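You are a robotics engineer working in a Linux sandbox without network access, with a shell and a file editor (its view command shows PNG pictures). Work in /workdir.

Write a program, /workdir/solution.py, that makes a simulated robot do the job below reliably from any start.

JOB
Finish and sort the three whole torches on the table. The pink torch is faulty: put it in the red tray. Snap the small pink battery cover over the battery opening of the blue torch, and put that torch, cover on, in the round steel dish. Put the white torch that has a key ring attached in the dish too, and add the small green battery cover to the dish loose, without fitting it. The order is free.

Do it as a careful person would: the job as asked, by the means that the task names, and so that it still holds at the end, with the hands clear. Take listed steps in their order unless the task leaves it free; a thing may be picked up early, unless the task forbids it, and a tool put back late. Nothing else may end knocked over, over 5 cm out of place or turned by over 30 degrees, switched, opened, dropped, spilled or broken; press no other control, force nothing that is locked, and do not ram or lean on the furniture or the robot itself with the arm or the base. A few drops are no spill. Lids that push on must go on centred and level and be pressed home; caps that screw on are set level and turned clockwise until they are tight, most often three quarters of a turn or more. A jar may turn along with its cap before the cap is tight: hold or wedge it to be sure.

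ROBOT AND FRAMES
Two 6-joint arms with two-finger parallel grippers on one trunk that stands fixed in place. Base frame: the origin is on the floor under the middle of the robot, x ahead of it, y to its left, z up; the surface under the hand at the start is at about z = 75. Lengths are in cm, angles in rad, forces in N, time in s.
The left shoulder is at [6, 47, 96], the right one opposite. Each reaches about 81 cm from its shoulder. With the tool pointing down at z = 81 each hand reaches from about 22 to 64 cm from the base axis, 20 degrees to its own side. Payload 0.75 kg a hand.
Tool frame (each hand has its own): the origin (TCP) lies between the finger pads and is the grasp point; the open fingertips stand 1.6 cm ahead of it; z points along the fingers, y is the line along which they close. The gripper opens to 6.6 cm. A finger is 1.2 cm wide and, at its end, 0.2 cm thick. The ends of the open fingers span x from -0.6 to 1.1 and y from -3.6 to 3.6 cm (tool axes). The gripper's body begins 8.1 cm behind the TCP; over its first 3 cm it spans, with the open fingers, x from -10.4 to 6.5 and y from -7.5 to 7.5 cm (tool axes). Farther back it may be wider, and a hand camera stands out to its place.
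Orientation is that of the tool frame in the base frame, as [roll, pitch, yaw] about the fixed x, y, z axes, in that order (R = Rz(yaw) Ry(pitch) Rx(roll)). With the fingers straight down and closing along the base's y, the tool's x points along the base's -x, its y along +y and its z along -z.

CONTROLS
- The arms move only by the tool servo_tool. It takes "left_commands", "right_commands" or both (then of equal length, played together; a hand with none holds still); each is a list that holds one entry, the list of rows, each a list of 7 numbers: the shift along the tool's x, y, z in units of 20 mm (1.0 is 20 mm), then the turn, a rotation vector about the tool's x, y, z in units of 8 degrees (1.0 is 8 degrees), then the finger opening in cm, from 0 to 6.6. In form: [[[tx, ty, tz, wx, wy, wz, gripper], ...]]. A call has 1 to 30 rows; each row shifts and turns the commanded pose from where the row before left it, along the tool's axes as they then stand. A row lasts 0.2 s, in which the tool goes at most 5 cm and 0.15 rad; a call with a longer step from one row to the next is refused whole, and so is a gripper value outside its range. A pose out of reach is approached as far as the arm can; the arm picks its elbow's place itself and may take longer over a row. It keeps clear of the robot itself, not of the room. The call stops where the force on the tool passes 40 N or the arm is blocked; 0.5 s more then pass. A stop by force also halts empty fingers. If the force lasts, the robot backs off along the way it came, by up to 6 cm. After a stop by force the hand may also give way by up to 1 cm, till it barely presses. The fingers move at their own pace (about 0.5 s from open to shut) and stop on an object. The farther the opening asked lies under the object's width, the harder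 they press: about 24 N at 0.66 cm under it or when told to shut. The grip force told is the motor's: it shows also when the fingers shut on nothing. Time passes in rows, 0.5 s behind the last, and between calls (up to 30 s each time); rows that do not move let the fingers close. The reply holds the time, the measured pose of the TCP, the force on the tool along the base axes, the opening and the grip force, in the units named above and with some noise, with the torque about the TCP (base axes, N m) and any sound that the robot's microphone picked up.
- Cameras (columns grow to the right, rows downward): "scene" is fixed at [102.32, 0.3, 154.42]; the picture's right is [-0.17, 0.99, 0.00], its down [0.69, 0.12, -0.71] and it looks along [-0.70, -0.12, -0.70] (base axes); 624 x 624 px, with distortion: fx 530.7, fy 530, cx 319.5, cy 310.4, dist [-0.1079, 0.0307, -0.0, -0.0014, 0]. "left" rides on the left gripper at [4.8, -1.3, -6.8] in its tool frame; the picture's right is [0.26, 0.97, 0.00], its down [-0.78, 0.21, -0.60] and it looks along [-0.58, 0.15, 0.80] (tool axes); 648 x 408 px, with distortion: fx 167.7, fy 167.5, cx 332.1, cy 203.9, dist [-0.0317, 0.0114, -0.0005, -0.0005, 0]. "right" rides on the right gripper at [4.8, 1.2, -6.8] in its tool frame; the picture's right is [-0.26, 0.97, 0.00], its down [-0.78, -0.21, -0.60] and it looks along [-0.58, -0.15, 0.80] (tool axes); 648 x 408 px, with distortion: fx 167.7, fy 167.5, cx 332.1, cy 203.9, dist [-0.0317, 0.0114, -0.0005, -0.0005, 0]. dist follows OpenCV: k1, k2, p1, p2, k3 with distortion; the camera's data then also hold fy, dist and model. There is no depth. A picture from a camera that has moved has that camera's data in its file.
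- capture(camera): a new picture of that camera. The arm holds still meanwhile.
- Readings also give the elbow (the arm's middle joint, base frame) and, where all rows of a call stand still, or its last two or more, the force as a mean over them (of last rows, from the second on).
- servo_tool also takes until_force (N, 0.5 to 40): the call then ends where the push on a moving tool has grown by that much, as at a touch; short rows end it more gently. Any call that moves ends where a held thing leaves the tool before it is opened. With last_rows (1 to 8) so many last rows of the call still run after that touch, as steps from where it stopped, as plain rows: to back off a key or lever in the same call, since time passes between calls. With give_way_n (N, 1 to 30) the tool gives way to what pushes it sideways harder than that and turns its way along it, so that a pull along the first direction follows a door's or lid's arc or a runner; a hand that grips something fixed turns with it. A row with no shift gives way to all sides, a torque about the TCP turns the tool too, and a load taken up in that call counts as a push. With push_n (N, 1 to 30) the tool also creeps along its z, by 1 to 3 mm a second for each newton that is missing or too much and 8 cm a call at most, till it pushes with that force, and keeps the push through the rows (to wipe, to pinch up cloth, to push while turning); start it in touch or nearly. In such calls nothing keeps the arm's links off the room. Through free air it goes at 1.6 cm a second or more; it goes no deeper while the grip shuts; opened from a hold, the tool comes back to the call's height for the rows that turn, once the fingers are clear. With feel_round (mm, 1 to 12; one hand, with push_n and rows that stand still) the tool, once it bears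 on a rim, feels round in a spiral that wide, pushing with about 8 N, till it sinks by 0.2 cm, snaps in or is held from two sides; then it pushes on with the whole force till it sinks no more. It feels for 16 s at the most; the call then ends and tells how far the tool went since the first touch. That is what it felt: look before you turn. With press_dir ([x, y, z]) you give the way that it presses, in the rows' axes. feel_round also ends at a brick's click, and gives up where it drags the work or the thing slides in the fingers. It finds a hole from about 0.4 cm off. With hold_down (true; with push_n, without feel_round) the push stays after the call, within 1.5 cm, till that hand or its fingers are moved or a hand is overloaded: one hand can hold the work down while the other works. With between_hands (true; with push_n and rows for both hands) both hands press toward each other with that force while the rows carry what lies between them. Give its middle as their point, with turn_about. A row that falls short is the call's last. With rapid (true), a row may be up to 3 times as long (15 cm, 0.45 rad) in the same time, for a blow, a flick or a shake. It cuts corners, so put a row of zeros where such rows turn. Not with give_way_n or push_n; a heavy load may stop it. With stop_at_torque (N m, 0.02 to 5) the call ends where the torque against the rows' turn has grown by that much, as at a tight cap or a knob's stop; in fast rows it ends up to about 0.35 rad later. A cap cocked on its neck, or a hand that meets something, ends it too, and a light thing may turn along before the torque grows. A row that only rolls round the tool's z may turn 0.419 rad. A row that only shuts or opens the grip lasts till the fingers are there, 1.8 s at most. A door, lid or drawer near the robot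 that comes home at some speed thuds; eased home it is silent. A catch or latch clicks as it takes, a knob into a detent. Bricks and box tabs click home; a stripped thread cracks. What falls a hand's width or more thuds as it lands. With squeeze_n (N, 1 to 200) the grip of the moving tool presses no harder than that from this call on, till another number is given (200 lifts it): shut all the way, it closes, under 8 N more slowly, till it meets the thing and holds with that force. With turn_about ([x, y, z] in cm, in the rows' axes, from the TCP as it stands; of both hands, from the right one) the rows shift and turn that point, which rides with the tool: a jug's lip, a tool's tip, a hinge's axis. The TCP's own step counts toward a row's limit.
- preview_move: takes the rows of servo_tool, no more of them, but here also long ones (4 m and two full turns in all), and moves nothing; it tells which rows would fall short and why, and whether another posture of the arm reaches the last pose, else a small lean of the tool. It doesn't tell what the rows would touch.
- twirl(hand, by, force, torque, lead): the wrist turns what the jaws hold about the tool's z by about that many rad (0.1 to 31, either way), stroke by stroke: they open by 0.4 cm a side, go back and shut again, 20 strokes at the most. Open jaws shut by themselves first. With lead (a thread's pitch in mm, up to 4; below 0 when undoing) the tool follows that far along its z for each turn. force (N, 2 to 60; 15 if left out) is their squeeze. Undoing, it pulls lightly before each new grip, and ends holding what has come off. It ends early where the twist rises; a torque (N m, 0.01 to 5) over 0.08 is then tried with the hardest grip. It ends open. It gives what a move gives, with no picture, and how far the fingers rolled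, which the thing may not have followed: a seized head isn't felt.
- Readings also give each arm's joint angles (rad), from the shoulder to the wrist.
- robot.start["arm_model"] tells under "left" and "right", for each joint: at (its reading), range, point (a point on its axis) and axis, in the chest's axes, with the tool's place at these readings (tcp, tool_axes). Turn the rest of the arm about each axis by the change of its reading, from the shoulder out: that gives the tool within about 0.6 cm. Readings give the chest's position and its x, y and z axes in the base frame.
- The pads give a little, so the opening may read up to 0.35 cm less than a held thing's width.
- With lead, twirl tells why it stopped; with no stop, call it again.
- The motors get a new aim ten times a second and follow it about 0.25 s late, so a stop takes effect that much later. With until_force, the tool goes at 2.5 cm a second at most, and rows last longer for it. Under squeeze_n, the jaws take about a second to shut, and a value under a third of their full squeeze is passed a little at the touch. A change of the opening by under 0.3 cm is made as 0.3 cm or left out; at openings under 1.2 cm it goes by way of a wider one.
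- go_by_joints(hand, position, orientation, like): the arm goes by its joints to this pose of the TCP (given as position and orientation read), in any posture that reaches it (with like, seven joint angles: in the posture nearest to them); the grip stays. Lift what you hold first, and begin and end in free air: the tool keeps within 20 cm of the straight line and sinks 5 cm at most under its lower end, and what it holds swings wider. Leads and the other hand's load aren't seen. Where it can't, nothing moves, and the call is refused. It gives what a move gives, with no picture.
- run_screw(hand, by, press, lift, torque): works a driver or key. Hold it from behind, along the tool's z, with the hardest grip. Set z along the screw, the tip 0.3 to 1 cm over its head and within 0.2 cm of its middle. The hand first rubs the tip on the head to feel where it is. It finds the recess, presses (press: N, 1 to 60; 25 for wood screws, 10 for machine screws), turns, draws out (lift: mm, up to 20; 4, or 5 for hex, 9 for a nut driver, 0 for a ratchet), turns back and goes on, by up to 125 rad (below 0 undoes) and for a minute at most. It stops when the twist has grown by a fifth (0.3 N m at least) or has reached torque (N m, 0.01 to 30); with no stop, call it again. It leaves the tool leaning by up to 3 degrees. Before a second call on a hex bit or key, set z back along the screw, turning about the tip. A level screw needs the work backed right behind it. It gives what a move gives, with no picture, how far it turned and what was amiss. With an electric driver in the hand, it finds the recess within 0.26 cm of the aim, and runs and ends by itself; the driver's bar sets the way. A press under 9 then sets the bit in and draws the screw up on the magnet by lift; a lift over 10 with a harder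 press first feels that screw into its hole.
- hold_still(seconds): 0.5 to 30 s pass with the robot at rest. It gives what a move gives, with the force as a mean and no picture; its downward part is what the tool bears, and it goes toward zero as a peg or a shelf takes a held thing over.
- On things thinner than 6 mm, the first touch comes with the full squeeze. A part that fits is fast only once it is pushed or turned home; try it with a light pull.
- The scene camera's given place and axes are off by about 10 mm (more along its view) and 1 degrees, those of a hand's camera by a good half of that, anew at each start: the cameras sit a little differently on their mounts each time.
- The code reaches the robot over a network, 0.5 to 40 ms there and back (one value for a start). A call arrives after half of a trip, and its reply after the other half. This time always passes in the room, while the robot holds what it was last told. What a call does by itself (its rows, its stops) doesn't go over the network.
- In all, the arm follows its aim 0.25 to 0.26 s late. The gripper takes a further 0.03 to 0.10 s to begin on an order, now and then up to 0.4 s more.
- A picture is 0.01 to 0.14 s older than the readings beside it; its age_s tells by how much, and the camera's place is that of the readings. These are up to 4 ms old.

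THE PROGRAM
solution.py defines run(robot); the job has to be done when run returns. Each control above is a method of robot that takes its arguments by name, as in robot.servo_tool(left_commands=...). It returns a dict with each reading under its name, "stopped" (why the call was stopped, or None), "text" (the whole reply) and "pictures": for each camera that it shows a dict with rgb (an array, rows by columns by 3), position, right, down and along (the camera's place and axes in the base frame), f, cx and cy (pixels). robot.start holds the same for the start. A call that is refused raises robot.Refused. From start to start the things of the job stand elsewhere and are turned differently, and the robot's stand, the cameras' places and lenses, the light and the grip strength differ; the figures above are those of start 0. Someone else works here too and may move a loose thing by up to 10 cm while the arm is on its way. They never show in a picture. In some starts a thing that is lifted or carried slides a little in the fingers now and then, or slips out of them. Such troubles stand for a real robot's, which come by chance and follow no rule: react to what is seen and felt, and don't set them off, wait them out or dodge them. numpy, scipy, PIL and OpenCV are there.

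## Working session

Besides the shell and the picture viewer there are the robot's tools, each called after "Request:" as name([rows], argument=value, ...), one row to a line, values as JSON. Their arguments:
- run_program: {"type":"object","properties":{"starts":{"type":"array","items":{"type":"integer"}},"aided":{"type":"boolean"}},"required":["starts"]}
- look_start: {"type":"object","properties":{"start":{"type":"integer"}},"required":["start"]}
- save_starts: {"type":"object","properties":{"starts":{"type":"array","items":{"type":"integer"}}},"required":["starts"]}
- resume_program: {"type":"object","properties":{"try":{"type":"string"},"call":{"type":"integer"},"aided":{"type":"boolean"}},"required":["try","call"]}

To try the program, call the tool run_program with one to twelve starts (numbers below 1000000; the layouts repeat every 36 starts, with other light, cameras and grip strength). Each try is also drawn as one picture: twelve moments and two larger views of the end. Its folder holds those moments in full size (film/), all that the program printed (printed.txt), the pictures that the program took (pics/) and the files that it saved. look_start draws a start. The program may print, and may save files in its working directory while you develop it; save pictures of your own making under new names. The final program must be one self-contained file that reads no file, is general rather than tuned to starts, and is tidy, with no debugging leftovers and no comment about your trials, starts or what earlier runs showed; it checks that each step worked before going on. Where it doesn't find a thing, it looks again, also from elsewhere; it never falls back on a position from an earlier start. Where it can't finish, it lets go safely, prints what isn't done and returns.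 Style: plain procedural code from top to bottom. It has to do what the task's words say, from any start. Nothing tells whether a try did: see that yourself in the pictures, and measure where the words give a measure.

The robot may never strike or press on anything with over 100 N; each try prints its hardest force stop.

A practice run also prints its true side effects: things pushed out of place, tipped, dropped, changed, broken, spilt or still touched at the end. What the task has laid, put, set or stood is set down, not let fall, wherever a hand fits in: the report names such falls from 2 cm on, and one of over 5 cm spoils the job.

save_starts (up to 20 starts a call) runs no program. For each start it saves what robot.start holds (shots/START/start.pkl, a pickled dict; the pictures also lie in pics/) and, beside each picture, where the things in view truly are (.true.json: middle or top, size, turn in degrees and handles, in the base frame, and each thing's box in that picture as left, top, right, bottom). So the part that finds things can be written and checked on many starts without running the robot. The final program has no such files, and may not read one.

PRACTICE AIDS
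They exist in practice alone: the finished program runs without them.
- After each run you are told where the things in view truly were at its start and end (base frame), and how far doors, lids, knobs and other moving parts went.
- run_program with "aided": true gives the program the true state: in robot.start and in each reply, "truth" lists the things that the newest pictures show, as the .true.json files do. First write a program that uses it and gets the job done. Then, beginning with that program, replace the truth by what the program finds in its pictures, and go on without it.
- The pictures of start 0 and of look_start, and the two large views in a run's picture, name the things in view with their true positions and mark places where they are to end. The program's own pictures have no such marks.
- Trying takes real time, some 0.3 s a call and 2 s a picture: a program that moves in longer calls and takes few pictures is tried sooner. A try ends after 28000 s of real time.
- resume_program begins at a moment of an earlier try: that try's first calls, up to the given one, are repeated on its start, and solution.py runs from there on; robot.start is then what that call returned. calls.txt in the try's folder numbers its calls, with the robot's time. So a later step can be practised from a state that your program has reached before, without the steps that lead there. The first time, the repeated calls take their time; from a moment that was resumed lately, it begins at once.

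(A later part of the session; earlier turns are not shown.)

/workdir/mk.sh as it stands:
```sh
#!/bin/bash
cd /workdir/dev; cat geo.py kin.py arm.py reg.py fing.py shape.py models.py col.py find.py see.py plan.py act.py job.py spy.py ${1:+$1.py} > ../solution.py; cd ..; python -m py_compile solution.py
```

View /workdir/tmp/m.png

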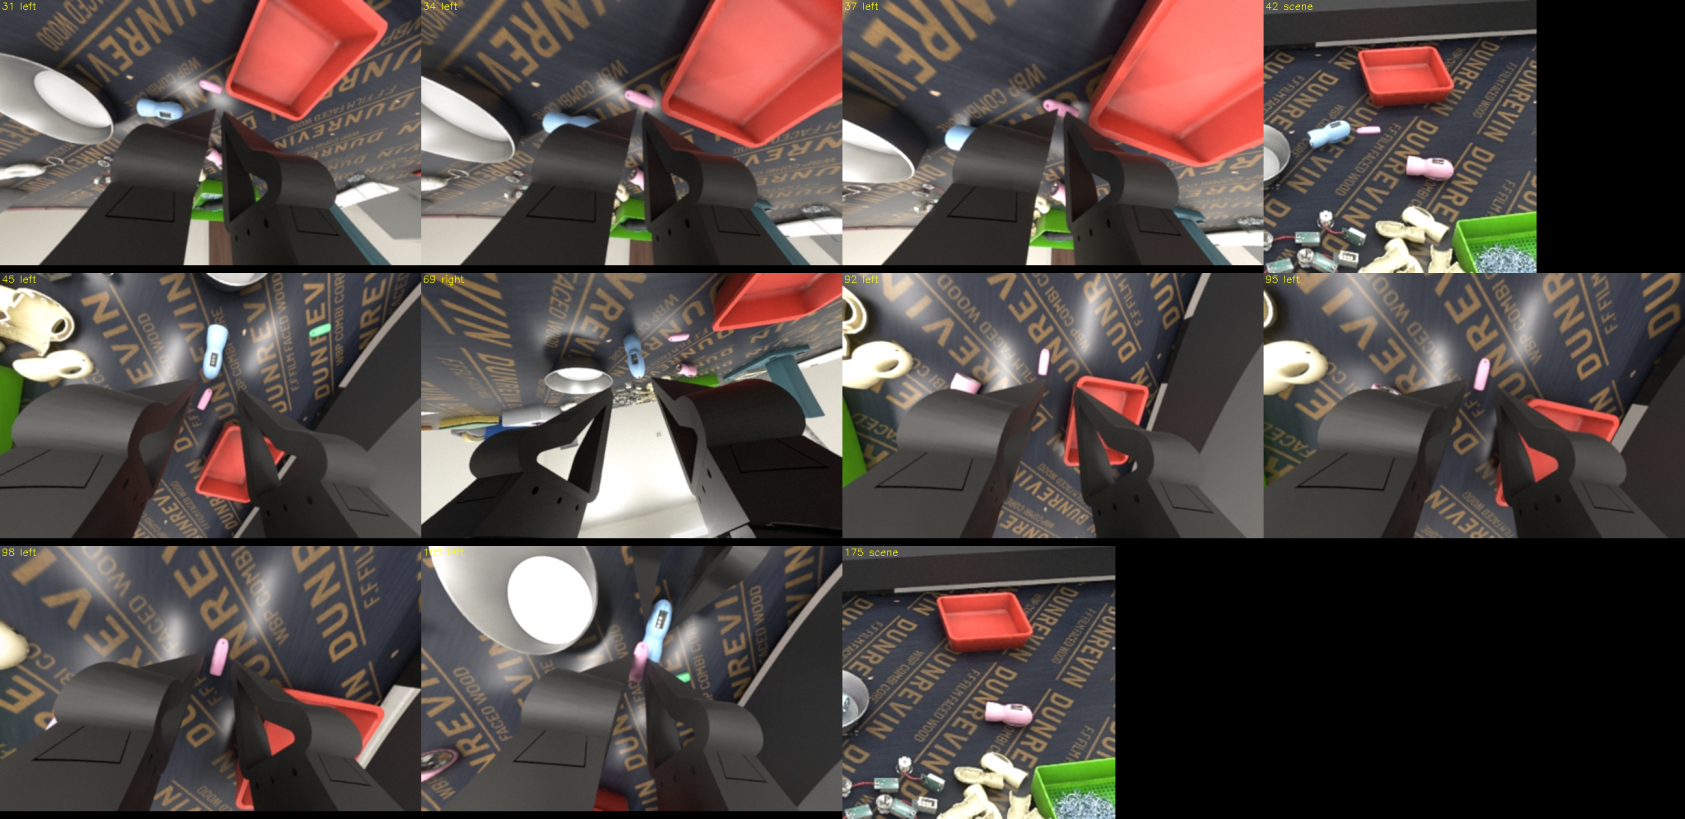

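```bash
cd /workdir; ./mk.sh
```

```text
(no output)
```

Request:
run_program(starts=[11,13,15,16,17,18,19,20,21,22])

```text
start 11: the program ran to its end; ended at 645 s after 294 calls; force stops 1, the hardest at 46 N; side effects: none; picture: runs/055_start11/film.png
truly, at the start (base frame, cm): torch middle [46.9, 2.9, 76.5], turned -101.0 degrees; red reject tray middle [42.3, 31.0, 76.7], turned 85.0 degrees; covered torch middle [26.0, -10.5, 76.5], turned -133.0 degrees; steel parts dish middle [49.1, -26.0, 76.7], turned 170.0 degrees; battery cover middle [32.1, -13.7, 75.2], turned -76.0 degrees; torch middle [69.9, -27.9, 76.2], turned -69.0 degrees; battery cover middle [40.0, 5.0, 75.2], turned 90.0 degrees; light module middle [63.1, -7.0, 75.5], turned -96.0 degrees; light module middle [67.0, -10.9, 75.5], turned -80.0 degrees; light module middle [63.4, -1.1, 75.7], turned -131.0 degrees; light module middle [67.3, -5.5, 75.7], turned 59.0 degrees; light module middle [66.6, -2.7, 75.7], turned -106.0 degrees; light module middle [72.7, -15.7, 75.7], turned -17.0 degrees; lower shell middle [63.5, 4.9, 75.7], turned 71.0 degrees; hair tie middle [71.7, -41.2, 81.1], turned 90.0 degrees
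truly, at the end (base frame, cm): torch middle [41.8, 28.8, 76.6], turned -5.0 degrees; red reject tray middle [42.3, 31.0, 76.7], turned 85.0 degrees; covered torch middle [50.0, -27.8, 76.9], turned 30.0 degrees; steel parts dish middle [49.0, -26.0, 76.7], turned 171.0 degrees; torch middle [48.6, -24.8, 76.7], turned 13.0 degrees; torch button middle [42.5, 29.8, 76.8], slid to -0.0 (shut 0.0, open 0.1); battery cover middle [49.1, -27.7, 78.7], turned 29.0 degrees; press lever middle [58.9, 46.2, 100.2], turned to -0.0 degrees (shut 0.0, open 100.0); press ram middle [64.0, 42.0, 91.0], slid to -0.0 (shut 0.0, open 5.2); screw jar middle [51.0, 61.0, 78.0], turned 90.0 degrees; microfibre cloth middle [34.8, -71.3, 75.3], its own corners [[45.6, -81.5, 75.3], [45.1, -61.1, 75.3], [24.5, -61.5, 75.3], [25.0, -81.9, 75.4]], 100% lying open; index card middle [56.0, -62.0, 75.1], turned 90.0 degrees
truly, parts that move: press lever turns from 0 (shut) to 100 (open) degrees: -0 at the start, -0 to -0 on the way, -0 at the end; press ram slides from 0 (shut) to 52 (open) mm: -0 at the start, -0 to -0 on the way, -0 at the end; screwdriver direction slider slides from 0 (shut) to 7 (open) mm: 0 at the start, 0 to 0 on the way, 0 at the end; tuck box lid turns from 0 (shut) to 150 (open) degrees: -0 at the start, -0 to -0 on the way, -0 at the end; torch button slides from 0 (shut) to 1 (open) mm: -0 at the start, -0 to -0 on the way, -0 at the end; screwdriver run key slides from 0 (shut) to 2 (open) mm: -0 at the start, -0 to -0 on the way, -0 at the end
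Not done: the blue torch is not in the dish.

start 13: the program ran to its end; ended at 1548 s after 616 calls; force stops 0; side effects: none; picture: runs/055_start13/film.png
truly, at the start (base frame, cm): torch middle [41.8, -3.3, 76.5], turned -134.0 degrees; red reject tray middle [38.6, 27.9, 76.7], turned -165.0 degrees; covered torch middle [32.7, -16.1, 76.5], turned -13.0 degrees; steel parts dish middle [49.4, -14.9, 76.7], turned -90.0 degrees; battery cover middle [24.2, -30.7, 75.2], turned -31.0 degrees; torch middle [65.0, -32.9, 76.2], turned -69.0 degrees; battery cover middle [35.0, 0.0, 75.2], turned 90.0 degrees; mating upper half middle [57.0, 3.8, 75.7], turned 41.0 degrees; lower shell middle [58.5, -0.1, 75.7], turned 71.0 degrees; light module middle [58.4, -6.1, 75.7], turned -131.0 degrees; light module middle [58.1, -11.9, 75.5], turned -96.0 degrees; mating upper half middle [63.0, -0.6, 75.7], turned -166.0 degrees; light module middle [61.6, -7.7, 75.7], turned -106.0 degrees; mating upper half middle [64.9, 3.5, 75.5], turned 161.0 degrees; mating upper half middle [64.1, -3.6, 75.9], turned 112.0 degrees; light module middle [62.3, -10.5, 75.7], turned 59.0 degrees
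truly, at the end (base frame, cm): torch middle [37.6, 25.6, 76.6], turned -22.0 degrees; red reject tray middle [38.6, 27.9, 76.7], turned -165.0 degrees; covered torch middle [32.7, -16.1, 76.5], turned -13.0 degrees; steel parts dish middle [49.4, -14.9, 76.7], turned -90.0 degrees; battery cover middle [48.9, -13.8, 75.6], turned -165.0 degrees; torch middle [47.9, -13.3, 77.1], turned 27.0 degrees; press lever middle [53.9, 41.2, 100.2], turned to -0.0 degrees (shut 0.0, open 100.0); press ram middle [59.0, 37.0, 91.0], slid to -0.0 (shut 0.0, open 5.2); screw jar middle [46.0, 56.0, 78.0], turned 90.0 degrees; hair tie middle [66.7, -46.2, 81.1], turned 90.0 degrees; battery cover middle [31.5, -0.7, 75.2], turned 90.0 degrees; index card middle [51.0, -67.0, 75.1], turned 90.0 degrees; tuck box lid middle [67.0, -47.0, 80.4], turned to -0.0 degrees (shut 0.0, open 150.0)
truly, parts that move: press lever turns from 0 (shut) to 100 (open) degrees: -0 at the start, -0 to -0 on the way, -0 at the end; press ram slides from 0 (shut) to 52 (open) mm: -0 at the start, -0 to -0 on the way, -0 at the end; screwdriver direction slider slides from 0 (shut) to 7 (open) mm: 0 at the start, 0 to 0 on the way, 0 at the end; screwdriver run key slides from 0 (shut) to 2 (open) mm: -0 at the start, -0 to -0 on the way, -0 at the end; tuck box lid turns from 0 (shut) to 150 (open) degrees: -0 at the start, -0 to -0 on the way, -0 at the end; module switch slides from 0 (shut) to 0 (open) mm: -0 at the start, -0 to -0 on the way, -0 at the end; torch button slides from 0 (shut) to 1 (open) mm: -0 at the start, -0 to -0 on the way, -0 at the end
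Not done: the pink cover is not on the blue torch.
Not done: the blue torch is not in the dish.

start 15: the program ran to its end; ended at 439 s after 236 calls; force stops 0; side effects: none; picture: runs/055_start15/film.png
truly, at the start (base frame, cm): torch middle [41.6, 2.1, 76.5], turned 109.0 degrees; red reject tray middle [31.5, 18.7, 76.7], turned 23.0 degrees; covered torch middle [30.9, 4.6, 76.5], turned 97.0 degrees; steel parts dish middle [43.8, -28.6, 76.7], turned -176.0 degrees; battery cover middle [23.9, -23.1, 75.2], turned 97.0 degrees; torch middle [64.9, -32.9, 76.2], turned -69.0 degrees; battery cover middle [35.0, 0.0, 75.2], turned 90.0 degrees; mating upper half middle [57.0, 3.8, 75.7], turned 41.0 degrees; light module middle [58.1, -12.0, 75.5], turned -96.0 degrees; lower shell middle [58.5, -0.1, 75.7], turned 71.0 degrees; light module middle [62.0, -15.9, 75.5], turned -80.0 degrees; hair tie middle [66.7, -46.2, 81.1], turned 90.0 degrees; light module middle [58.4, -6.1, 75.7], turned -131.0 degrees; light module middle [62.3, -10.5, 75.7], turned 59.0 degrees; tuck box lid middle [67.0, -47.0, 80.4], turned to -0.0 degrees (shut 0.0, open 150.0); light module middle [67.7, -20.7, 75.7], turned -17.0 degrees
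truly, at the end (base frame, cm): torch middle [31.0, 19.1, 76.9], turned 135.0 degrees; red reject tray middle [31.5, 18.7, 76.7], turned 23.0 degrees; covered torch middle [44.5, -30.4, 76.7], turned 24.0 degrees; steel parts dish middle [43.8, -28.6, 76.7], turned -176.0 degrees; torch middle [43.7, -27.3, 76.6], turned -158.0 degrees; press lever middle [53.9, 41.2, 100.2], turned to -0.0 degrees (shut 0.0, open 100.0); battery cover middle [43.0, -29.4, 77.8], turned 25.0 degrees; press ram middle [59.0, 37.0, 91.0], slid to -0.0 (shut 0.0, open 5.2); screw jar middle [46.0, 56.0, 78.0], turned 90.0 degrees; hair tie middle [66.7, -46.2, 81.1], turned 90.0 degrees
truly, parts that move: tuck box lid turns from 0 (shut) to 150 (open) degrees: -0 at the start, -0 to -0 on the way, -0 at the end; press lever turns from 0 (shut) to 100 (open) degrees: -0 at the start, -0 to -0 on the way, -0 at the end; press ram slides from 0 (shut) to 52 (open) mm: -0 at the start, -0 to -0 on the way, -0 at the end; screwdriver direction slider slides from 0 (shut) to 7 (open) mm: 0 at the start, 0 to 0 on the way, 0 at the end; screwdriver run key slides from 0 (shut) to 2 (open) mm: -0 at the start, -0 to -0 on the way, -0 at the end; torch button slides from 0 (shut) to 1 (open) mm: -0 at the start, -0 to -0 on the way, -0 at the end

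start 16: the program ran to its end; ended at 978 s after 439 calls; force stops 0; side effects: none; picture: runs/055_start16/film.png
truly, at the start (base frame, cm): torch middle [46.9, 17.9, 76.5], turned 156.0 degrees; red reject tray middle [28.9, 29.7, 76.7], turned -144.0 degrees; covered torch middle [29.1, -7.4, 76.5], turned -95.0 degrees; steel parts dish middle [49.9, -19.4, 76.7], turned 115.0 degrees; battery cover middle [28.5, -15.9, 75.2], turned 111.0 degrees; torch middle [64.9, -22.9, 76.2], turned -69.0 degrees; battery cover middle [35.0, 10.0, 75.2], turned 90.0 degrees; mating upper half middle [57.0, 13.8, 75.7], turned 41.0 degrees; lower shell middle [58.5, 9.9, 75.7], turned 71.0 degrees; light module middle [58.4, 3.9, 75.7], turned -131.0 degrees; mating upper half middle [63.0, 9.4, 75.7], turned -166.0 degrees; mating upper half middle [64.9, 13.5, 75.5], turned 161.0 degrees; light module middle [58.1, -1.9, 75.5], turned -96.0 degrees; light module middle [61.6, 2.3, 75.7], turned -106.0 degrees; mating upper half middle [64.1, 6.4, 75.9], turned 112.0 degrees; mating upper half middle [67.3, 7.9, 77.3], turned 121.0 degrees
truly, at the end (base frame, cm): torch middle [27.4, 27.8, 76.6], turned 130.0 degrees; red reject tray middle [28.9, 29.7, 76.7], turned -144.0 degrees; covered torch middle [31.9, -3.9, 78.2], turned 161.0 degrees; steel parts dish middle [49.7, -19.4, 76.7], turned 115.0 degrees; torch middle [49.4, -17.5, 76.8], turned 11.0 degrees; press lever middle [53.9, 51.2, 100.2], turned to -0.0 degrees (shut 0.0, open 100.0); press ram middle [59.0, 47.0, 91.0], slid to -0.0 (shut 0.0, open 5.2); microfibre cloth middle [29.8, -66.3, 75.3], its own corners [[40.7, -76.5, 75.3], [40.2, -56.0, 75.3], [19.6, -56.5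, 75.3], [20.1, -76.9, 75.4]], 100% lying open; index card middle [51.0, -57.0, 75.1], turned 90.0 degrees; battery cover middle [29.8, 4.3, 75.2], turned 35.0 degrees; screw jar middle [46.0, 66.0, 78.0], turned 90.0 degrees; hair tie middle [66.7, -36.2, 81.1], turned 90.0 degrees; tuck box lid middle [67.0, -37.0, 80.4], turned to -0.0 degrees (shut 0.0, open 150.0); mating upper half middle [57.0, 13.8, 75.7], turned 41.0 degrees
truly, parts that move: press lever turns from 0 (shut) to 100 (open) degrees: -0 at the start, -0 to -0 on the way, -0 at the end; press ram slides from 0 (shut) to 52 (open) mm: -0 at the start, -0 to -0 on the way, -0 at the end; screwdriver direction slider slides from 0 (shut) to 7 (open) mm: 0 at the start, 0 to 0 on the way, 0 at the end; tuck box lid turns from 0 (shut) to 150 (open) degrees: -0 at the start, -0 to -0 on the way, -0 at the end; torch button slides from 0 (shut) to 1 (open) mm: -0 at the start, -0 to -0 on the way, -0 at the end
Not done: the pink cover is not on the blue torch.
Not done: the blue torch is not in the dish.

start 17: the program ran to its end; ended at 450 s after 244 calls; force stops 0; side effects: none; picture: runs/055_start17/film.png
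truly, at the start (base frame, cm): torch middle [50.5, -0.7, 76.5], turned 118.0 degrees; red reject tray middle [41.2, 33.2, 76.7], turned -79.0 degrees; covered torch middle [37.2, -14.0, 76.5], turned 164.0 degrees; steel parts dish middle [53.7, -17.4, 76.7], turned -73.0 degrees; battery cover middle [29.7, -26.7, 75.2], turned 56.0 degrees; torch middle [69.9, -27.8, 76.2], turned -69.0 degrees; battery cover middle [40.0, 5.0, 75.2], turned 90.0 degrees
truly, at the end (base frame, cm): torch middle [41.5, 35.5, 76.6], turned 166.0 degrees; red reject tray middle [41.2, 33.2, 76.7], turned -79.0 degrees; covered torch middle [55.4, -18.8, 76.6], turned 51.0 degrees; steel parts dish middle [53.7, -17.4, 76.7], turned -73.0 degrees; battery cover middle [53.7, -17.3, 75.6], turned 31.0 degrees; torch middle [52.8, -16.0, 76.7], turned 38.0 degrees; press lever middle [58.9, 46.2, 100.2], turned to -0.0 degrees (shut 0.0, open 100.0); press ram middle [64.0, 42.0, 91.0], slid to -0.0 (shut 0.0, open 5.2); screw jar middle [51.0, 61.0, 78.0], turned 90.0 degrees; battery cover middle [56.2, -20.6, 77.0], turned 51.0 degrees; microfibre cloth middle [34.8, -71.3, 75.3], its own corners [[45.7, -81.5, 75.3], [45.2, -61.0, 75.3], [24.6, -61.5, 75.3], [25.1, -81.9, 75.4]], 100% lying open; index card middle [56.0, -62.0, 75.1], turned 90.0 degrees
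truly, parts that move: press lever turns from 0 (shut) to 100 (open) degrees: -0 at the start, -0 to -0 on the way, -0 at the end; press ram slides from 0 (shut) to 52 (open) mm: -0 at the start, -0 to -0 on the way, -0 at the end; screwdriver direction slider slides from 0 (shut) to 7 (open) mm: 0 at the start, 0 to 0 on the way, 0 at the end; tuck box lid turns from 0 (shut) to 150 (open) degrees: -0 at the start, -0 to -0 on the way, -0 at the end; torch button slides from 0 (shut) to 1 (open) mm: -0 at the start, -0 to -0 on the way, -0 at the end; module switch slides from 0 (shut) to 0 (open) mm: -0 at the start, -0 to -0 on the way, -0 at the end

start 18: the program ran to its end; ended at 398 s after 222 calls; force stops 0; side effects: none; picture: runs/055_start18/film.png
truly, at the start (base frame, cm): torch middle [44.8, -0.1, 76.5], turned -176.0 degrees; red reject tray middle [33.2, 16.8, 76.7], turned -111.0 degrees; covered torch middle [24.0, -10.8, 76.5], turned 133.0 degrees; steel parts dish middle [46.3, -21.2, 76.7], turned -115.0 degrees; battery cover middle [28.4, -38.7, 75.2], turned 177.0 degrees; torch middle [59.9, -27.9, 76.2], turned -69.0 degrees; battery cover middle [30.0, 5.0, 75.2], turned 90.0 degrees; mating upper half middle [52.0, 8.8, 75.7], turned 41.0 degrees; lower shell middle [53.5, 4.9, 75.7], turned 71.0 degrees; light module middle [53.4, -1.1, 75.7], turned -131.0 degrees; light module middle [53.1, -7.0, 75.5], turned -96.0 degrees; mating upper half middle [58.0, 4.3, 75.7], turned -166.0 degrees; light module middle [56.6, -2.7, 75.7], turned -106.0 degrees; mating upper half middle [59.1, 1.3, 75.9], turned 112.0 degrees; mating upper half middle [59.9, 8.5, 75.5], turned 161.0 degrees; light module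 middle [57.3, -5.5, 75.7], turned 59.0 degrees
truly, at the end (base frame, cm): torch middle [34.9, 17.7, 76.6], turned -52.0 degrees; red reject tray middle [33.2, 16.8, 76.7], turned -111.0 degrees; covered torch middle [47.6, -23.4, 76.8], turned 38.0 degrees; steel parts dish middle [46.3, -21.2, 76.7], turned -115.0 degrees; battery cover middle [45.8, -18.9, 75.6], turned -134.0 degrees; torch middle [46.0, -20.6, 76.7], turned 23.0 degrees; press lever middle [48.9, 46.2, 100.2], turned to -0.0 degrees (shut 0.0, open 100.0); press ram middle [54.0, 42.0, 91.0], slid to -0.0 (shut 0.0, open 5.2); torch button middle [34.4, 16.5, 76.8], slid to -0.0 (shut 0.0, open 0.1); battery cover middle [46.6, -23.3, 78.6], turned 39.0 degrees; hair tie middle [61.7, -41.2, 81.1], turned 90.0 degrees; index card middle [46.0, -62.0, 75.1], turned 90.0 degrees; tuck box lid middle [62.0, -42.0, 80.4], turned to -0.0 degrees (shut 0.0, open 150.0); tuck box middle [61.7, -42.0, 77.7], turned 90.0 degrees; microfibre cloth middle [24.8, -71.3, 75.3], its own corners [[35.6, -81.5, 75.3], [35.1, -61.1, 75.3], [14.5, -61.5, 75.3], [15.0, -81.9, 75.4]], 100% lying open; mating upper half middle [52.0, 8.8, 75.7], turned 41.0 degrees
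truly, parts that move: press lever turns from 0 (shut) to 100 (open) degrees: -0 at the start, -0 to -0 on the way, -0 at the end; press ram slides from 0 (shut) to 52 (open) mm: -0 at the start, -0 to -0 on the way, -0 at the end; tuck box lid turns from 0 (shut) to 150 (open) degrees: -0 at the start, -0 to -0 on the way, -0 at the end; screwdriver run key slides from 0 (shut) to 2 (open) mm: -0 at the start, -0 to -0 on the way, -0 at the end; screwdriver direction slider slides from 0 (shut) to 7 (open) mm: 0 at the start, 0 to 0 on the way, 0 at the end; module switch slides from 0 (shut) to 0 (open) mm: -0 at the start, -0 to -0 on the way, -0 at the end; torch button slides from 0 (shut) to 1 (open) mm: -0 at the start, -0 to -0 on the way, -0 at the end

start 19: the program ran to its end; ended at 1243 s after 554 calls; force stops 3, the hardest at 40 N; side effects: none; picture: runs/055_start19/film.png
truly, at the start (base frame, cm): torch middle [49.7, 20.0, 76.5], turned 142.0 degrees; red reject tray middle [32.2, 25.7, 76.7], turned -125.0 degrees; covered torch middle [29.9, 0.2, 76.5], turned -176.0 degrees; steel parts dish middle [48.4, 0.2, 76.7], turned 76.0 degrees; battery cover middle [30.1, -25.8, 75.2], turned 31.0 degrees; torch middle [69.9, -17.9, 76.2], turned -69.0 degrees; battery cover middle [40.0, 15.0, 75.2], turned 90.0 degrees; mating upper half middle [62.0, 18.8, 75.7], turned 41.0 degrees; lower shell middle [63.5, 14.9, 75.7], turned 71.0 degrees; light module middle [63.4, 8.9, 75.7], turned -131.0 degrees
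truly, at the end (base frame, cm): torch middle [33.2, 27.6, 76.6], turned 144.0 degrees; red reject tray middle [32.2, 25.7, 76.7], turned -125.0 degrees; covered torch middle [31.5, -1.7, 78.2], turned 173.0 degrees; steel parts dish middle [45.9, 3.7, 76.7], turned 61.0 degrees; battery cover middle [30.1, -25.8, 75.2], turned 31.0 degrees; torch middle [44.8, 4.1, 76.6], turned 28.0 degrees; microfibre cloth middle [34.8, -61.3, 75.3], its own corners [[45.6, -71.5, 75.3], [45.1, -51.1, 75.3], [24.5, -51.5, 75.3], [25.0, -71.9, 75.4]], 100% lying open; press lever middle [58.9, 56.2, 100.2], turned to -0.0 degrees (shut 0.0, open 100.0); index card middle [56.0, -52.0, 75.1], turned 90.0 degrees; press ram middle [64.0, 52.0, 91.0], slid to -0.0 (shut 0.0, open 5.2)
truly, parts that move: press lever turns from 0 (shut) to 100 (open) degrees: -0 at the start, -0 to -0 on the way, -0 at the end; press ram slides from 0 (shut) to 52 (open) mm: -0 at the start, -0 to -0 on the way, -0 at the end; tuck box lid turns from 0 (shut) to 150 (open) degrees: -0 at the start, -0 to -0 on the way, -0 at the end; torch button slides from 0 (shut) to 1 (open) mm: -0 at the start, -0 to -0 on the way, -0 at the end
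Not done: the pink cover is not on the blue torch.
Not done: the green cover is not in the dish.
Not done: the blue torch is not in the dish.

start 20: the program ran to its end; ended at 1190 s after 512 calls; force stops 1, the hardest at 40 N; side effects: cover was dropped, not set down; battery cover was let fall 11 cm into its place; picture: runs/055_start20/film.png
truly, at the start (base frame, cm): torch middle [46.9, 8.9, 76.5], turned -85.0 degrees; red reject tray middle [36.9, 22.7, 76.7], turned 153.0 degrees; covered torch middle [27.8, 9.3, 76.5], turned -117.0 degrees; steel parts dish middle [45.6, -6.9, 76.7], turned -40.0 degrees; battery cover middle [22.8, -12.5, 75.2], turned -124.0 degrees; torch middle [64.9, -22.9, 76.2], turned -69.0 degrees; battery cover middle [35.0, 10.0, 75.2], turned 90.0 degrees; light module middle [58.1, -2.0, 75.5], turned -96.0 degrees; light module middle [62.0, -5.9, 75.5], turned -80.0 degrees; light module middle [58.4, 3.9, 75.7], turned -131.0 degrees; light module middle [62.3, -0.5, 75.7], turned 59.0 degrees; mating upper half middle [57.0, 13.8, 75.7], turned 41.0 degrees; light module middle [61.6, 2.3, 75.7], turned -106.0 degrees; lower shell middle [58.5, 9.9, 75.7], turned 71.0 degrees; light module middle [67.7, -10.7, 75.7], turned -17.0 degrees
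truly, at the end (base frame, cm): torch middle [35.5, 20.8, 76.6], turned -37.0 degrees; red reject tray middle [36.9, 22.7, 76.7], turned 153.0 degrees; covered torch middle [32.0, -2.2, 78.2], turned 175.0 degrees; steel parts dish middle [45.6, -5.8, 76.7], turned -25.0 degrees; battery cover middle [35.0, -18.5, 75.2], turned 119.0 degrees; torch middle [43.6, -4.1, 76.6], turned -128.0 degrees; press lever middle [53.9, 51.2, 100.2], turned to -0.0 degrees (shut 0.0, open 100.0); press ram middle [59.0, 47.0, 91.0], slid to -0.0 (shut 0.0, open 5.2); microfibre cloth middle [29.8, -66.3, 75.3], its own corners [[40.6, -76.5, 75.3], [40.1, -56.1, 75.3], [19.5, -56.5, 75.3], [20.0, -76.9, 75.4]], 100% lying open; battery cover middle [27.6, 5.9, 75.2], turned 165.0 degrees; index card middle [51.0, -57.0, 75.1], turned 90.0 degrees; hair tie middle [66.7, -36.2, 81.1], turned 90.0 degrees; mating upper half middle [57.0, 13.8, 75.7], turned 41.0 degrees; tuck box lid middle [67.0, -37.0, 80.4], turned to -0.0 degrees (shut 0.0, open 150.0)
truly, parts that move: press lever turns from 0 (shut) to 100 (open) degrees: -0 at the start, -0 to -0 on the way, -0 at the end; press ram slides from 0 (shut) to 52 (open) mm: -0 at the start, -0 to -0 on the way, -0 at the end; tuck box lid turns from 0 (shut) to 150 (open) degrees: -0 at the start, -0 to -0 on the way, -0 at the end; screwdriver direction slider slides from 0 (shut) to 7 (open) mm: 0 at the start, 0 to 0 on the way, 0 at the end; torch button slides from 0 (shut) to 1 (open) mm: -0 at the start, -0 to -0 on the way, -0 at the end; module switch slides from 0 (shut) to 0 (open) mm: -0 at the start, -0 to -0 on the way, -0 at the end
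Not done: the pink cover is not on the blue torch.
Not done: the green cover is not in the dish.
Not done: the blue torch is not in the dish.

start 21: the program ran to its end; ended at 1309 s after 540 calls; force stops 0; side effects: none; picture: runs/055_start21/film.png
truly, at the start (base frame, cm): torch middle [44.4, 4.8, 76.5], turned -120.0 degrees; red reject tray middle [37.0, 28.6, 76.7], turned -38.0 degrees; covered torch middle [33.3, -0.4, 76.5], turned -17.0 degrees; steel parts dish middle [51.1, -15.6, 76.7], turned 170.0 degrees; battery cover middle [24.8, -9.5, 75.2], turned -69.0 degrees; torch middle [64.9, -22.9, 76.2], turned -69.0 degrees; battery cover middle [35.0, 10.0, 75.2], turned 90.0 degrees; mating upper half middle [57.0, 13.8, 75.7], turned 41.0 degrees; lower shell middle [58.5, 9.9, 75.7], turned 71.0 degrees; light module middle [58.4, 3.9, 75.7], turned -131.0 degrees; mating upper half middle [63.0, 9.3, 75.7], turned -166.0 degrees; mating upper half middle [64.9, 13.5, 75.5], turned 161.0 degrees; press ram middle [59.0, 47.0, 91.0], slid to -0.0 (shut 0.0, open 5.2); mating upper half middle [64.1, 6.3, 75.9], turned 112.0 degrees; mating upper half middle [68.5, 12.8, 77.5], turned 119.0 degrees; light module middle [61.6, 2.3, 75.7], turned -106.0 degrees
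truly, at the end (base frame, cm): torch middle [39.6, 32.3, 77.0], turned -38.0 degrees; red reject tray middle [37.0, 28.6, 76.7], turned -38.0 degrees; covered torch middle [29.7, -7.4, 78.2], turned -36.0 degrees; steel parts dish middle [51.1, -15.6, 76.7], turned 170.0 degrees; battery cover middle [48.1, -14.0, 75.6], turned -121.0 degrees; torch middle [51.0, -15.2, 76.6], turned 23.0 degrees; press lever middle [53.9, 51.2, 100.2], turned to -0.0 degrees (shut 0.0, open 100.0); press ram middle [59.0, 47.0, 91.0], slid to -0.0 (shut 0.0, open 5.2); microfibre cloth middle [29.8, -66.3, 75.3], its own corners [[40.6, -76.5, 75.3], [40.1, -56.1, 75.3], [19.5, -56.5, 75.3], [20.0, -76.9, 75.4]], 100% lying open; index card middle [51.0, -57.0, 75.1], turned 90.0 degrees; hair tie middle [66.7, -36.2, 81.1], turned 90.0 degrees; tuck box lid middle [67.0, -37.0, 80.4], turned to -0.0 degrees (shut 0.0, open 150.0); mating upper half middle [57.0, 13.8, 75.7], turned 41.0 degrees; battery cover middle [35.3, 0.2, 75.2], turned -87.0 degrees
truly, parts that move: press ram slides from 0 (shut) to 52 (open) mm: -0 at the start, -0 to -0 on the way, -0 at the end; press lever turns from 0 (shut) to 100 (open) degrees: -0 at the start, -0 to -0 on the way, -0 at the end; tuck box lid turns from 0 (shut) to 150 (open) degrees: -0 at the start, -0 to -0 on the way, -0 at the end; screwdriver direction slider slides from 0 (shut) to 7 (open) mm: 0 at the start, 0 to 0 on the way, 0 at the end; module switch slides from 0 (shut) to 0 (open) mm: -0 at the start, -0 to -0 on the way, -0 at the end; torch button slides from 0 (shut) to 1 (open) mm: -0 at the start, -0 to -0 on the way, -0 at the end
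Not done: the pink cover is not on the blue torch.
Not done: the blue torch is not in the dish.

start 22: the program ran to its end; ended at 511 s after 269 calls; force stops 0; side effects: none; picture: runs/055_start22/film.png
truly, at the start (base frame, cm): torch middle [47.0, -4.2, 76.5], turned 25.0 degrees; red reject tray middle [40.7, 11.5, 76.7], turned -148.0 degrees; covered torch middle [36.3, -4.6, 76.5], turned 169.0 degrees; steel parts dish middle [47.0, -18.4, 76.7], turned -147.0 degrees; battery cover middle [39.4, -31.0, 75.2], turned -151.0 degrees; torch middle [64.9, -32.9, 76.2], turned -69.0 degrees; battery cover middle [35.0, 0.0, 75.2], turned 90.0 degrees; hair tie middle [66.7, -46.2, 81.1], turned 90.0 degrees; tuck box lid middle [67.0, -47.0, 80.4], turned to -0.0 degrees (shut 0.0, open 150.0); mating upper half middle [57.0, 3.8, 75.7], turned 41.0 degrees; light module middle [62.0, -15.9, 75.5], turned -80.0 degrees; light module middle [58.1, -12.0, 75.5], turned -96.0 degrees; lower shell middle [58.5, -0.1, 75.7], turned 71.0 degrees; light module middle [67.7, -20.7, 75.7], turned -17.0 degrees; tuck box middle [66.7, -47.0, 77.7], turned 90.0 degrees; tumbler lid middle [78.7, -41.6, 92.5], turned 90.0 degrees
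truly, at the end (base frame, cm): torch middle [40.3, 11.8, 76.9], turned 134.0 degrees; red reject tray middle [40.7, 11.5, 76.7], turned -148.0 degrees; covered torch middle [47.9, -20.6, 76.9], turned 36.0 degrees; steel parts dish middle [47.0, -18.4, 76.7], turned -148.0 degrees; battery cover middle [47.1, -18.8, 75.6], turned -152.0 degrees; torch middle [46.0, -17.1, 76.6], turned -161.0 degrees; press lever middle [53.9, 41.2, 100.2], turned to -0.0 degrees (shut 0.0, open 100.0); press ram middle [59.0, 37.0, 91.0], slid to -0.0 (shut 0.0, open 5.2); battery cover middle [47.2, -20.9, 78.8], turned 37.0 degrees; hair tie middle [66.7, -46.2, 81.1], turned 90.0 degrees
truly, parts that move: tuck box lid turns from 0 (shut) to 150 (open) degrees: -0 at the start, -0 to -0 on the way, -0 at the end; press lever turns from 0 (shut) to 100 (open) degrees: -0 at the start, -0 to -0 on the way, -0 at the end; press ram slides from 0 (shut) to 52 (open) mm: -0 at the start, -0 to -0 on the way, -0 at the end; screwdriver direction slider slides from 0 (shut) to 7 (open) mm: 0 at the start, 0 to 0 on the way, 0 at the end; screwdriver run key slides from 0 (shut) to 2 (open) mm: -0 at the start, -0 to -0 on the way, -0 at the end; torch button slides from 0 (shut) to 1 (open) mm: -0 at the start, -0 to -0 on the way, -0 at the end
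```

```bash
cd /workdir; ls; wc -l dev/*.py; cat mk.sh; cat tmp/t.sh; ls runs | tail -20
```

```text
__pycache__
dev
dev_030
dev_050
dev_051
mk.sh
pics
runs
shots
solution.py
start0
tmp
   289 dev/act.py
   214 dev/arm.py
    42 dev/base.py
    41 dev/col.py
    10 dev/crop.py
    38 dev/e1.py
    57 dev/e10.py
    60 dev/e11.py
    24 dev/e12.py
    25 dev/e2.py
    29 dev/e3.py
    31 dev/e4.py
    13 dev/e5.py
    29 dev/e6.py
    61 dev/e7.py
    19 dev/e8.py
    20 dev/e9.py
   113 dev/find.py
    71 dev/fing.py
   106 dev/geo.py
    30 dev/hook.py
    25 dev/hook2.py
   265 dev/job.py
    40 dev/kin.py
    86 dev/models.py
    11 dev/mont.py
     1 dev/only.py
   186 dev/plan.py
   145 dev/reg.py
    78 dev/see.py
    91 dev/shape.py
    78 dev/spy.py
    26 dev/util.py
    29 dev/x1.py
    27 dev/x2.py
    14 dev/x3.py
    21 dev/x4.py
     9 dev/x5.py
    11 dev/x6.py
     5 dev/x7.py
    23 dev/x8.py
  2493 total
#!/bin/bash
cd /workdir/dev; cat geo.py kin.py arm.py reg.py fing.py shape.py models.py col.py find.py see.py plan.py act.py job.py spy.py ${1:+$1.py} > ../solution.py; cd ..; python -m py_compile solution.py
#!/bin/bash
# compact trace: t.sh RUN [from [to]]
awk -v a=${2:-0} -v b=${3:-9999} '$1>=a && $1<=b || $1!~/^[0-9]/' runs/$1/trace.txt | grep -v -E '^[0-9]+ +(T \[|down|near True True 0.[6-9]|near True True 1|load (True|False) 0.[6-9]|changed |stands|calibrate| ?at |press|cover (0.[5-9]|1.0)|sight [a-z]+( [a-z]+)?$)' | sed 's/(the readings.*//; s/; the commanded.*//' | cut -c1-${W:-130}
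052_start6
052_start7
052_start8
052_start9
053_start10
053_start32
053_start6
053_start9
054_start10
054_start32
055_start11
055_start13
055_start15
055_start16
055_start17
055_start18
055_start19
055_start20
055_start21
055_start22
```

```bash
cd /workdir; cat dev/job.py
```

```text
# ---------------------------------------------------------------- fitting the cover
# The right hand (the holder) keeps the torch standing on the table and watches; the left one (the placer)
# lays the cover on the opening, lets go of it and presses it home with its shut fingertips.

def cover_is_on(world):
    """The cover snaps as it goes home and pops as it comes off."""
    sounds = [word for line in world["sounds"] for word in line.replace(",", " ").split() if word in ("snap", "pop")]
    return sounds[-1:] == ["snap"]


def work_places(world):
    """Poses in which the torch can stand while one hand holds it and the other fetches and presses the cover."""
    placer, holder = world["arms"]
    torch, cover = world["things"]["blue torch"], world["things"]["pink cover"]
    holding, placing = make_grip(torch, STANDING, FROM_TAIL[0]), make_grip(cover, cover["pose"], FROM_SQUARE_END[0])
    holder_points, placer_points = hand_points(holding["opening"]), hand_points(placing["opening"])
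    fetching = cKDTree(np.vstack([carry(backed(cover["pose"] @ placing["tool"], back), placer_points)
                                  for back in (0, HOVER)]))

    def working(pose, tree):
        held, pressed = pose @ holding["tool"], frame([-1, 0, -2.5]) @ pose @ SEAT @ placing["tool"]
        body = np.vstack([carry(pose, TORCH["skin"]), carry(held, holder_points)])
        cost = (pose_cost(placer, pressed, placer_points, tree) + 0.5 * crowding(tree, body, 2.0)
                + crowding(fetching, body, 4.0) + abs(heading(pose) - np.pi / 2)
                + 0.2 * max(pose[1, 3] + 5 - cover["pose"][1, 3], 0))
        return cost, [(placer, pose @ SEAT @ placing["tool"])]

    return table_places(world, torch, STANDING, np.radians([60, 75, 90, 105]), working)


def take_by_tail(world, holder):
    """Gets the blue torch into the holder's fingers with its opening free. Where the torch lies on its side
    or points the wrong way for that, it is first stood on its lens."""
    torch = world["things"]["blue torch"]
    for _ in range(6):
        if torch["pose"] is None and not find(world, torch):
            return False
        if is_lying(torch["pose"]) or easiest_arm(world, torch, [holder], FROM_TAIL)[0] > 4:
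            arm = bring_in_reach(world, torch, world["arms"], UPENDING,
                                 lambda: places_to_take(world, torch, rest_of(torch, torch["pose"]), holder, FROM_TAIL[0]))
            if arm is not None and pick(world, arm, torch, UPENDING):
                set_down(world, arm, places_to_take(world, torch, ON_LENS, holder, FROM_TAIL[0]))
        elif pick(world, holder, torch, FROM_TAIL):
            view = measure_load(world, holder)[0]
            trace(" window", darkness(view, torch, holder["load"]["pose"], [-1, 0, 1.53], [1.6, 0, 1.3]))
            if darkness(view, torch, holder["load"]["pose"], [-1, 0, 1.53], [1.6, 0, 1.3]) > 0.25:
                return True
            put_back(world, holder)
    return False


def brace_torch(world, holder):
    """Takes the blue torch by its tail and presses it lightly onto the table at a good place to work."""
    if not (take_by_tail(world, holder) and lower_onto(world, holder, place_on_table(world, holder, work_places(world)))):
        return False
    move(holder, raised(tool_pose(holder), -0.4))
    send(holder, [raised(holder["aim"], -0.4)] * 2)
    return measure_load(world, holder)[1] > 0.6 and still_holds(holder)


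def cover_on_torch(holder, guess):
    """The cover's pose in the torch's frame as the holder's camera sees it, or None."""
    view = snap_view(holder)
    view["pose"] = inv(holder["load"]["pose"]) @ holder["mount"]
    pose, share = fit_pose(COVER, guess, [view], pinkness, [0.4, 0.4, 0.005, 0.002, 0.002, 0.08], (8, 4, 2, 2))
    trace(" cover", round(share, 2), gap(SEAT, guess), gap(SEAT, pose))
    return pose if share > 0.3 else None


def lay_cover(world, holder, placer):
    """Lowers the held cover onto the opening and lets go of it there; returns its pose on the torch, or None."""
    torch = holder["load"]["thing"]["pose"]
    for height in (1.2, 0.6, 0.25, 0.15, 0.15, 0.15):
        goal = torch @ frame([0, 0, height]) @ SEAT @ inv(placer["load"]["pose"])
        if height > 1:
            settle(placer, goal, 0.1, 2)
            measure_load(world, placer, image=pinkness)
        else:
            creep(placer, goal)
        if not (still_holds(placer) and still_holds(holder)):
            return None
        believed = inv(torch) @ tool_pose(placer) @ placer["load"]["pose"]
        seen = cover_on_torch(holder, believed)
        if seen is None:
            return None
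        placer["drift"][:3] += torch[:3, :3] @ (seen[:3, 3] - believed[:3, 3])
        if height < 0.3 and np.linalg.norm(gap(SEAT, seen)[:2]) < 0.1:
            break
    send(placer, [raised(placer["aim"], -0.15), raised(placer["aim"], -0.3)])
    set_grip(placer, placer["opening"] + 0.6)
    placer["load"] = None
    move(placer, raised(tool_pose(placer), 1.2))
    return cover_on_torch(holder, frame([*seen[:2, 3], SEAT[2, 3]]))


def press_cover(world, holder, placer, seen):
    """Presses the loose cover over the torch's crest, with the fingertips a little apart so that it can't roll
    out from under them. Returns its pose on the torch afterwards, or None."""
    torch, facing = holder["load"]["thing"]["pose"], tool_pose(placer)[:3, :3]
    touching = frame(carry(torch, [SEAT[0, 3] - 0.2, seen[1, 3] / 2, SEAT[2, 3] + COVER_TOP]) - facing @ [-0.5, 0, TIP], facing)
    set_grip(placer, 0.7)
    settle(placer, raised(touching, 0.6))
    creep(placer, raised(touching, 0.15))
    jacobian = forward(placer["chain"], placer["joints"])[1]
    down = jacobian @ (jacobian[2] / [1, 1, 1, 0.3, 0.3, 0.3])        # the step of the aim that pushes straight down
    down /= -down[2]
    lowest = placer["read"][2, 3] - 0.7
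    for _ in range(18):
        through = send(placer, [nudged(placer["aim"], down * depth) for depth in (0.2, 0.4)])
        trace(" press", placer["force"][2], gap(touching, tool_pose(placer))[:3], holder["read"][:3, 3])
        if cover_is_on(world) or not through or placer["force"][2] > 26 or placer["read"][2, 3] < lowest:
            break
        if placer["force"][2] > 9:
            lowest = max(lowest, placer["read"][2, 3] - 0.25)
    move(placer, raised(tool_pose(placer), 1.5))
    return cover_on_torch(holder, seen)


def retake_cover(holder, placer, load, seen):
    """Takes the loose cover off the torch in the grip that laid it there; tells whether it is held."""
    tool = holder["load"]["thing"]["pose"] @ seen @ inv(load["pose"])
    set_grip(placer, load["width"] + 1)
    settle(placer, raised(tool, 0.8))
    creep(placer, tool)
    set_grip(placer, 0)
    placer["load"] = load
    move(placer, raised(tool_pose(placer), 1.2))
    return still_holds(placer)


def seat_cover(world, holder, placer):
    """Lays the held cover on the torch and presses it, anew while it lies askew or doesn't snap."""
    load = placer["load"]
    for tries_left in (2, 1, 0):
        seen = lay_cover(world, holder, placer)
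        if seen is not None and not cover_is_on(world):
            off = np.abs(gap(SEAT, seen) - [0.09, 0, 0, 0, 0, 0])
            if np.all(off[[0, 1, 5]] < [0.25, 0.17, 0.2]) or not tries_left:
                seen = press_cover(world, holder, placer, seen)
        if cover_is_on(world) or seen is None or not retake_cover(holder, placer, load, seen):
            return


def turn_over(world, cover):
    """Stands a cover that lies hollow side up on one end, a little past upright, and lets it tip over."""
    arm = bring_in_reach(world, cover, world["arms"], OVERTURNING,
                         lambda: places_to_take(world, cover, np.eye(4), world["arms"][0], OVERTURNING[0]))
    if arm is not None and pick(world, arm, cover, OVERTURNING):
        places = [place for rest in TIPPING for place in table_places(world, cover, rest, ALL_ROUND)]
        tipped = cover["hollow up"] and set_down(world, arm, places)
        put_back(world, arm)
        cover["pose"], cover["hollow up"] = None, cover["hollow up"] and not tipped


def ready_cover(world, placer):
    """Sees to it that the pink cover lies dome up where the placer can take it; tells whether it does."""
    cover = world["things"]["pink cover"]
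    for _ in range(3):
        if cover["hollow up"]:
            turn_over(world, cover)
        elif not bring_in_reach(world, cover, [placer], FROM_SQUARE_END,
                                lambda: places_to_take(world, cover, np.eye(4), placer, FROM_SQUARE_END[0])):
            return False
        elif not cover["hollow up"]:
            return True
    return False


def fit_cover(world):
    """One try at snapping the pink cover on. If it works, the holder is left with the torch in its fingers."""
    placer, holder = world["arms"]
    torch, cover = world["things"]["blue torch"], world["things"]["pink cover"]
    torch["shape"] = OPEN_TORCH
    if (ready_cover(world, placer) and brace_torch(world, holder)
            and pick(world, placer, cover, FROM_SQUARE_END) and not cover["hollow up"]
            and carry_over(placer, torch["pose"] @ frame([4, 0, 1.8]) @ SEAT @ inv(placer["load"]["pose"]))):
        measure_load(world, placer, image=pinkness)
        save(world, "ahead")  # trace
        seat_cover(world, holder, placer)
        cover["pose"] = None
    put_back(world, placer)
    park(placer)
    if cover_is_on(world):
        torch["shape"] = TORCH
    elif still_holds(holder) and carry_over(holder, frame([0, -15, 0]) @ tool_pose(holder)):
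        sight(world, scene_view(world), cover)
        set_down(world, holder, places_to_take(world, torch, ON_LENS, holder, FROM_TAIL[0]))


# ---------------------------------------------------------------- the job

def deliver(world, thing, vessel, aside):
    """One try at bringing a thing into a vessel; tells whether it was let go there."""
    if vessel["pose"] is None and not find(world, vessel):
        return False
    arm = next((arm for arm in world["arms"] if arm["load"]), None)
    if arm is None:
        reaches = [np.linalg.norm(vessel["pose"][:2, 3] - arm["chain"]["points"][0, :2]) for arm in world["arms"]]
        arms = [arm for arm, reach in zip(world["arms"], reaches) if reach <= max(min(reaches), 65)]
        styles = BY_THE_EDGES if thing["flat"] else BY_THE_HEAD
        arm = bring_in_reach(world, thing, arms, styles, lambda: table_places(world, thing, rest_of(thing, thing["pose"])))
        if arm is None or not pick(world, arm, thing, styles):
            return False
    return put_in(world, arm, vessel, aside)


def take_stock(world):
    """Frees and parks the hands, and looks anew for each thing whose place has changed in the scene picture."""
    for arm in world["arms"]:
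        put_back(world, arm)
        park(arm)
    before, world["view"] = world["view"], scene_view(world)
    for thing in world["things"].values():
        known = thing["pose"] is not None
        if known and not has_changed(before, world["view"], thing) or thing["name"] == "pink cover" and cover_is_on(world):
            continue
        if sight(world, world["view"], thing):
            if thing["vessel"] and not is_within(thing, thing["vessel"]):
                thing["vessel"] = None
        elif not (thing["vessel"] or known and "rim share" in thing and stands_there(world["view"], thing)):
            thing["pose"] = None


def sort_thing(world, thing, vessel, aside):
    """One try at a thing. It counts as in its vessel once something new shows there and the thing nowhere else."""
    needs_cover = thing["name"] == "blue torch"
    if needs_cover and not cover_is_on(world):
        fit_cover(world)
    ready = not needs_cover or cover_is_on(world)
    let_go_there = ready and deliver(world, thing, vessel, aside)
    before, left_at, thing["pose"] = world["view"], thing["pose"], None
    take_stock(world)
    if ready and vessel["pose"] is not None and has_changed(before, world["view"], vessel):
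        if thing["pose"] is None and (let_go_there or not find(world, thing)):
            thing["pose"] = left_at if let_go_there else vessel["pose"]
            thing["vessel"] = vessel
        elif is_within(thing, vessel):
            thing["vessel"] = vessel
    trace("SORTED", thing["name"], let_go_there, bool(thing["vessel"]))
    save(world, "after%d" % len(LOG))  # trace


def run(robot):
    sounds = []
    world = {"robot": robot, "sounds": sounds, "things": make_things(), "view": None,
             "arms": [make_arm(robot, side, sounds) for side in ("left", "right")]}
    survey(world)
    take_stock(world)
    things = world["things"]
    goals = [(things["pink torch"], things["tray"], 0), (things["green cover"], things["dish"], 0),
             (things["white torch"], things["dish"], 1.8), (things["blue torch"], things["dish"], -2.0)]
    goals = [goal for goal in goals if goal[0]["name"] not in SKIP]  # trace
    for _ in range(2):
        for thing, vessel, aside in goals:
            for _ in range(3):
                if not thing["vessel"] or thing is things["blue torch"] and not cover_is_on(world):
                    thing["vessel"] = None
                    sort_thing(world, thing, vessel, aside)
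    if not cover_is_on(world):
        print("Not done: the pink cover is not on the blue torch.")
    for thing, vessel, _ in goals:
        if not thing["vessel"]:
            print(f"Not done: the {thing['name']} is not in the {vessel['name']}.")
```

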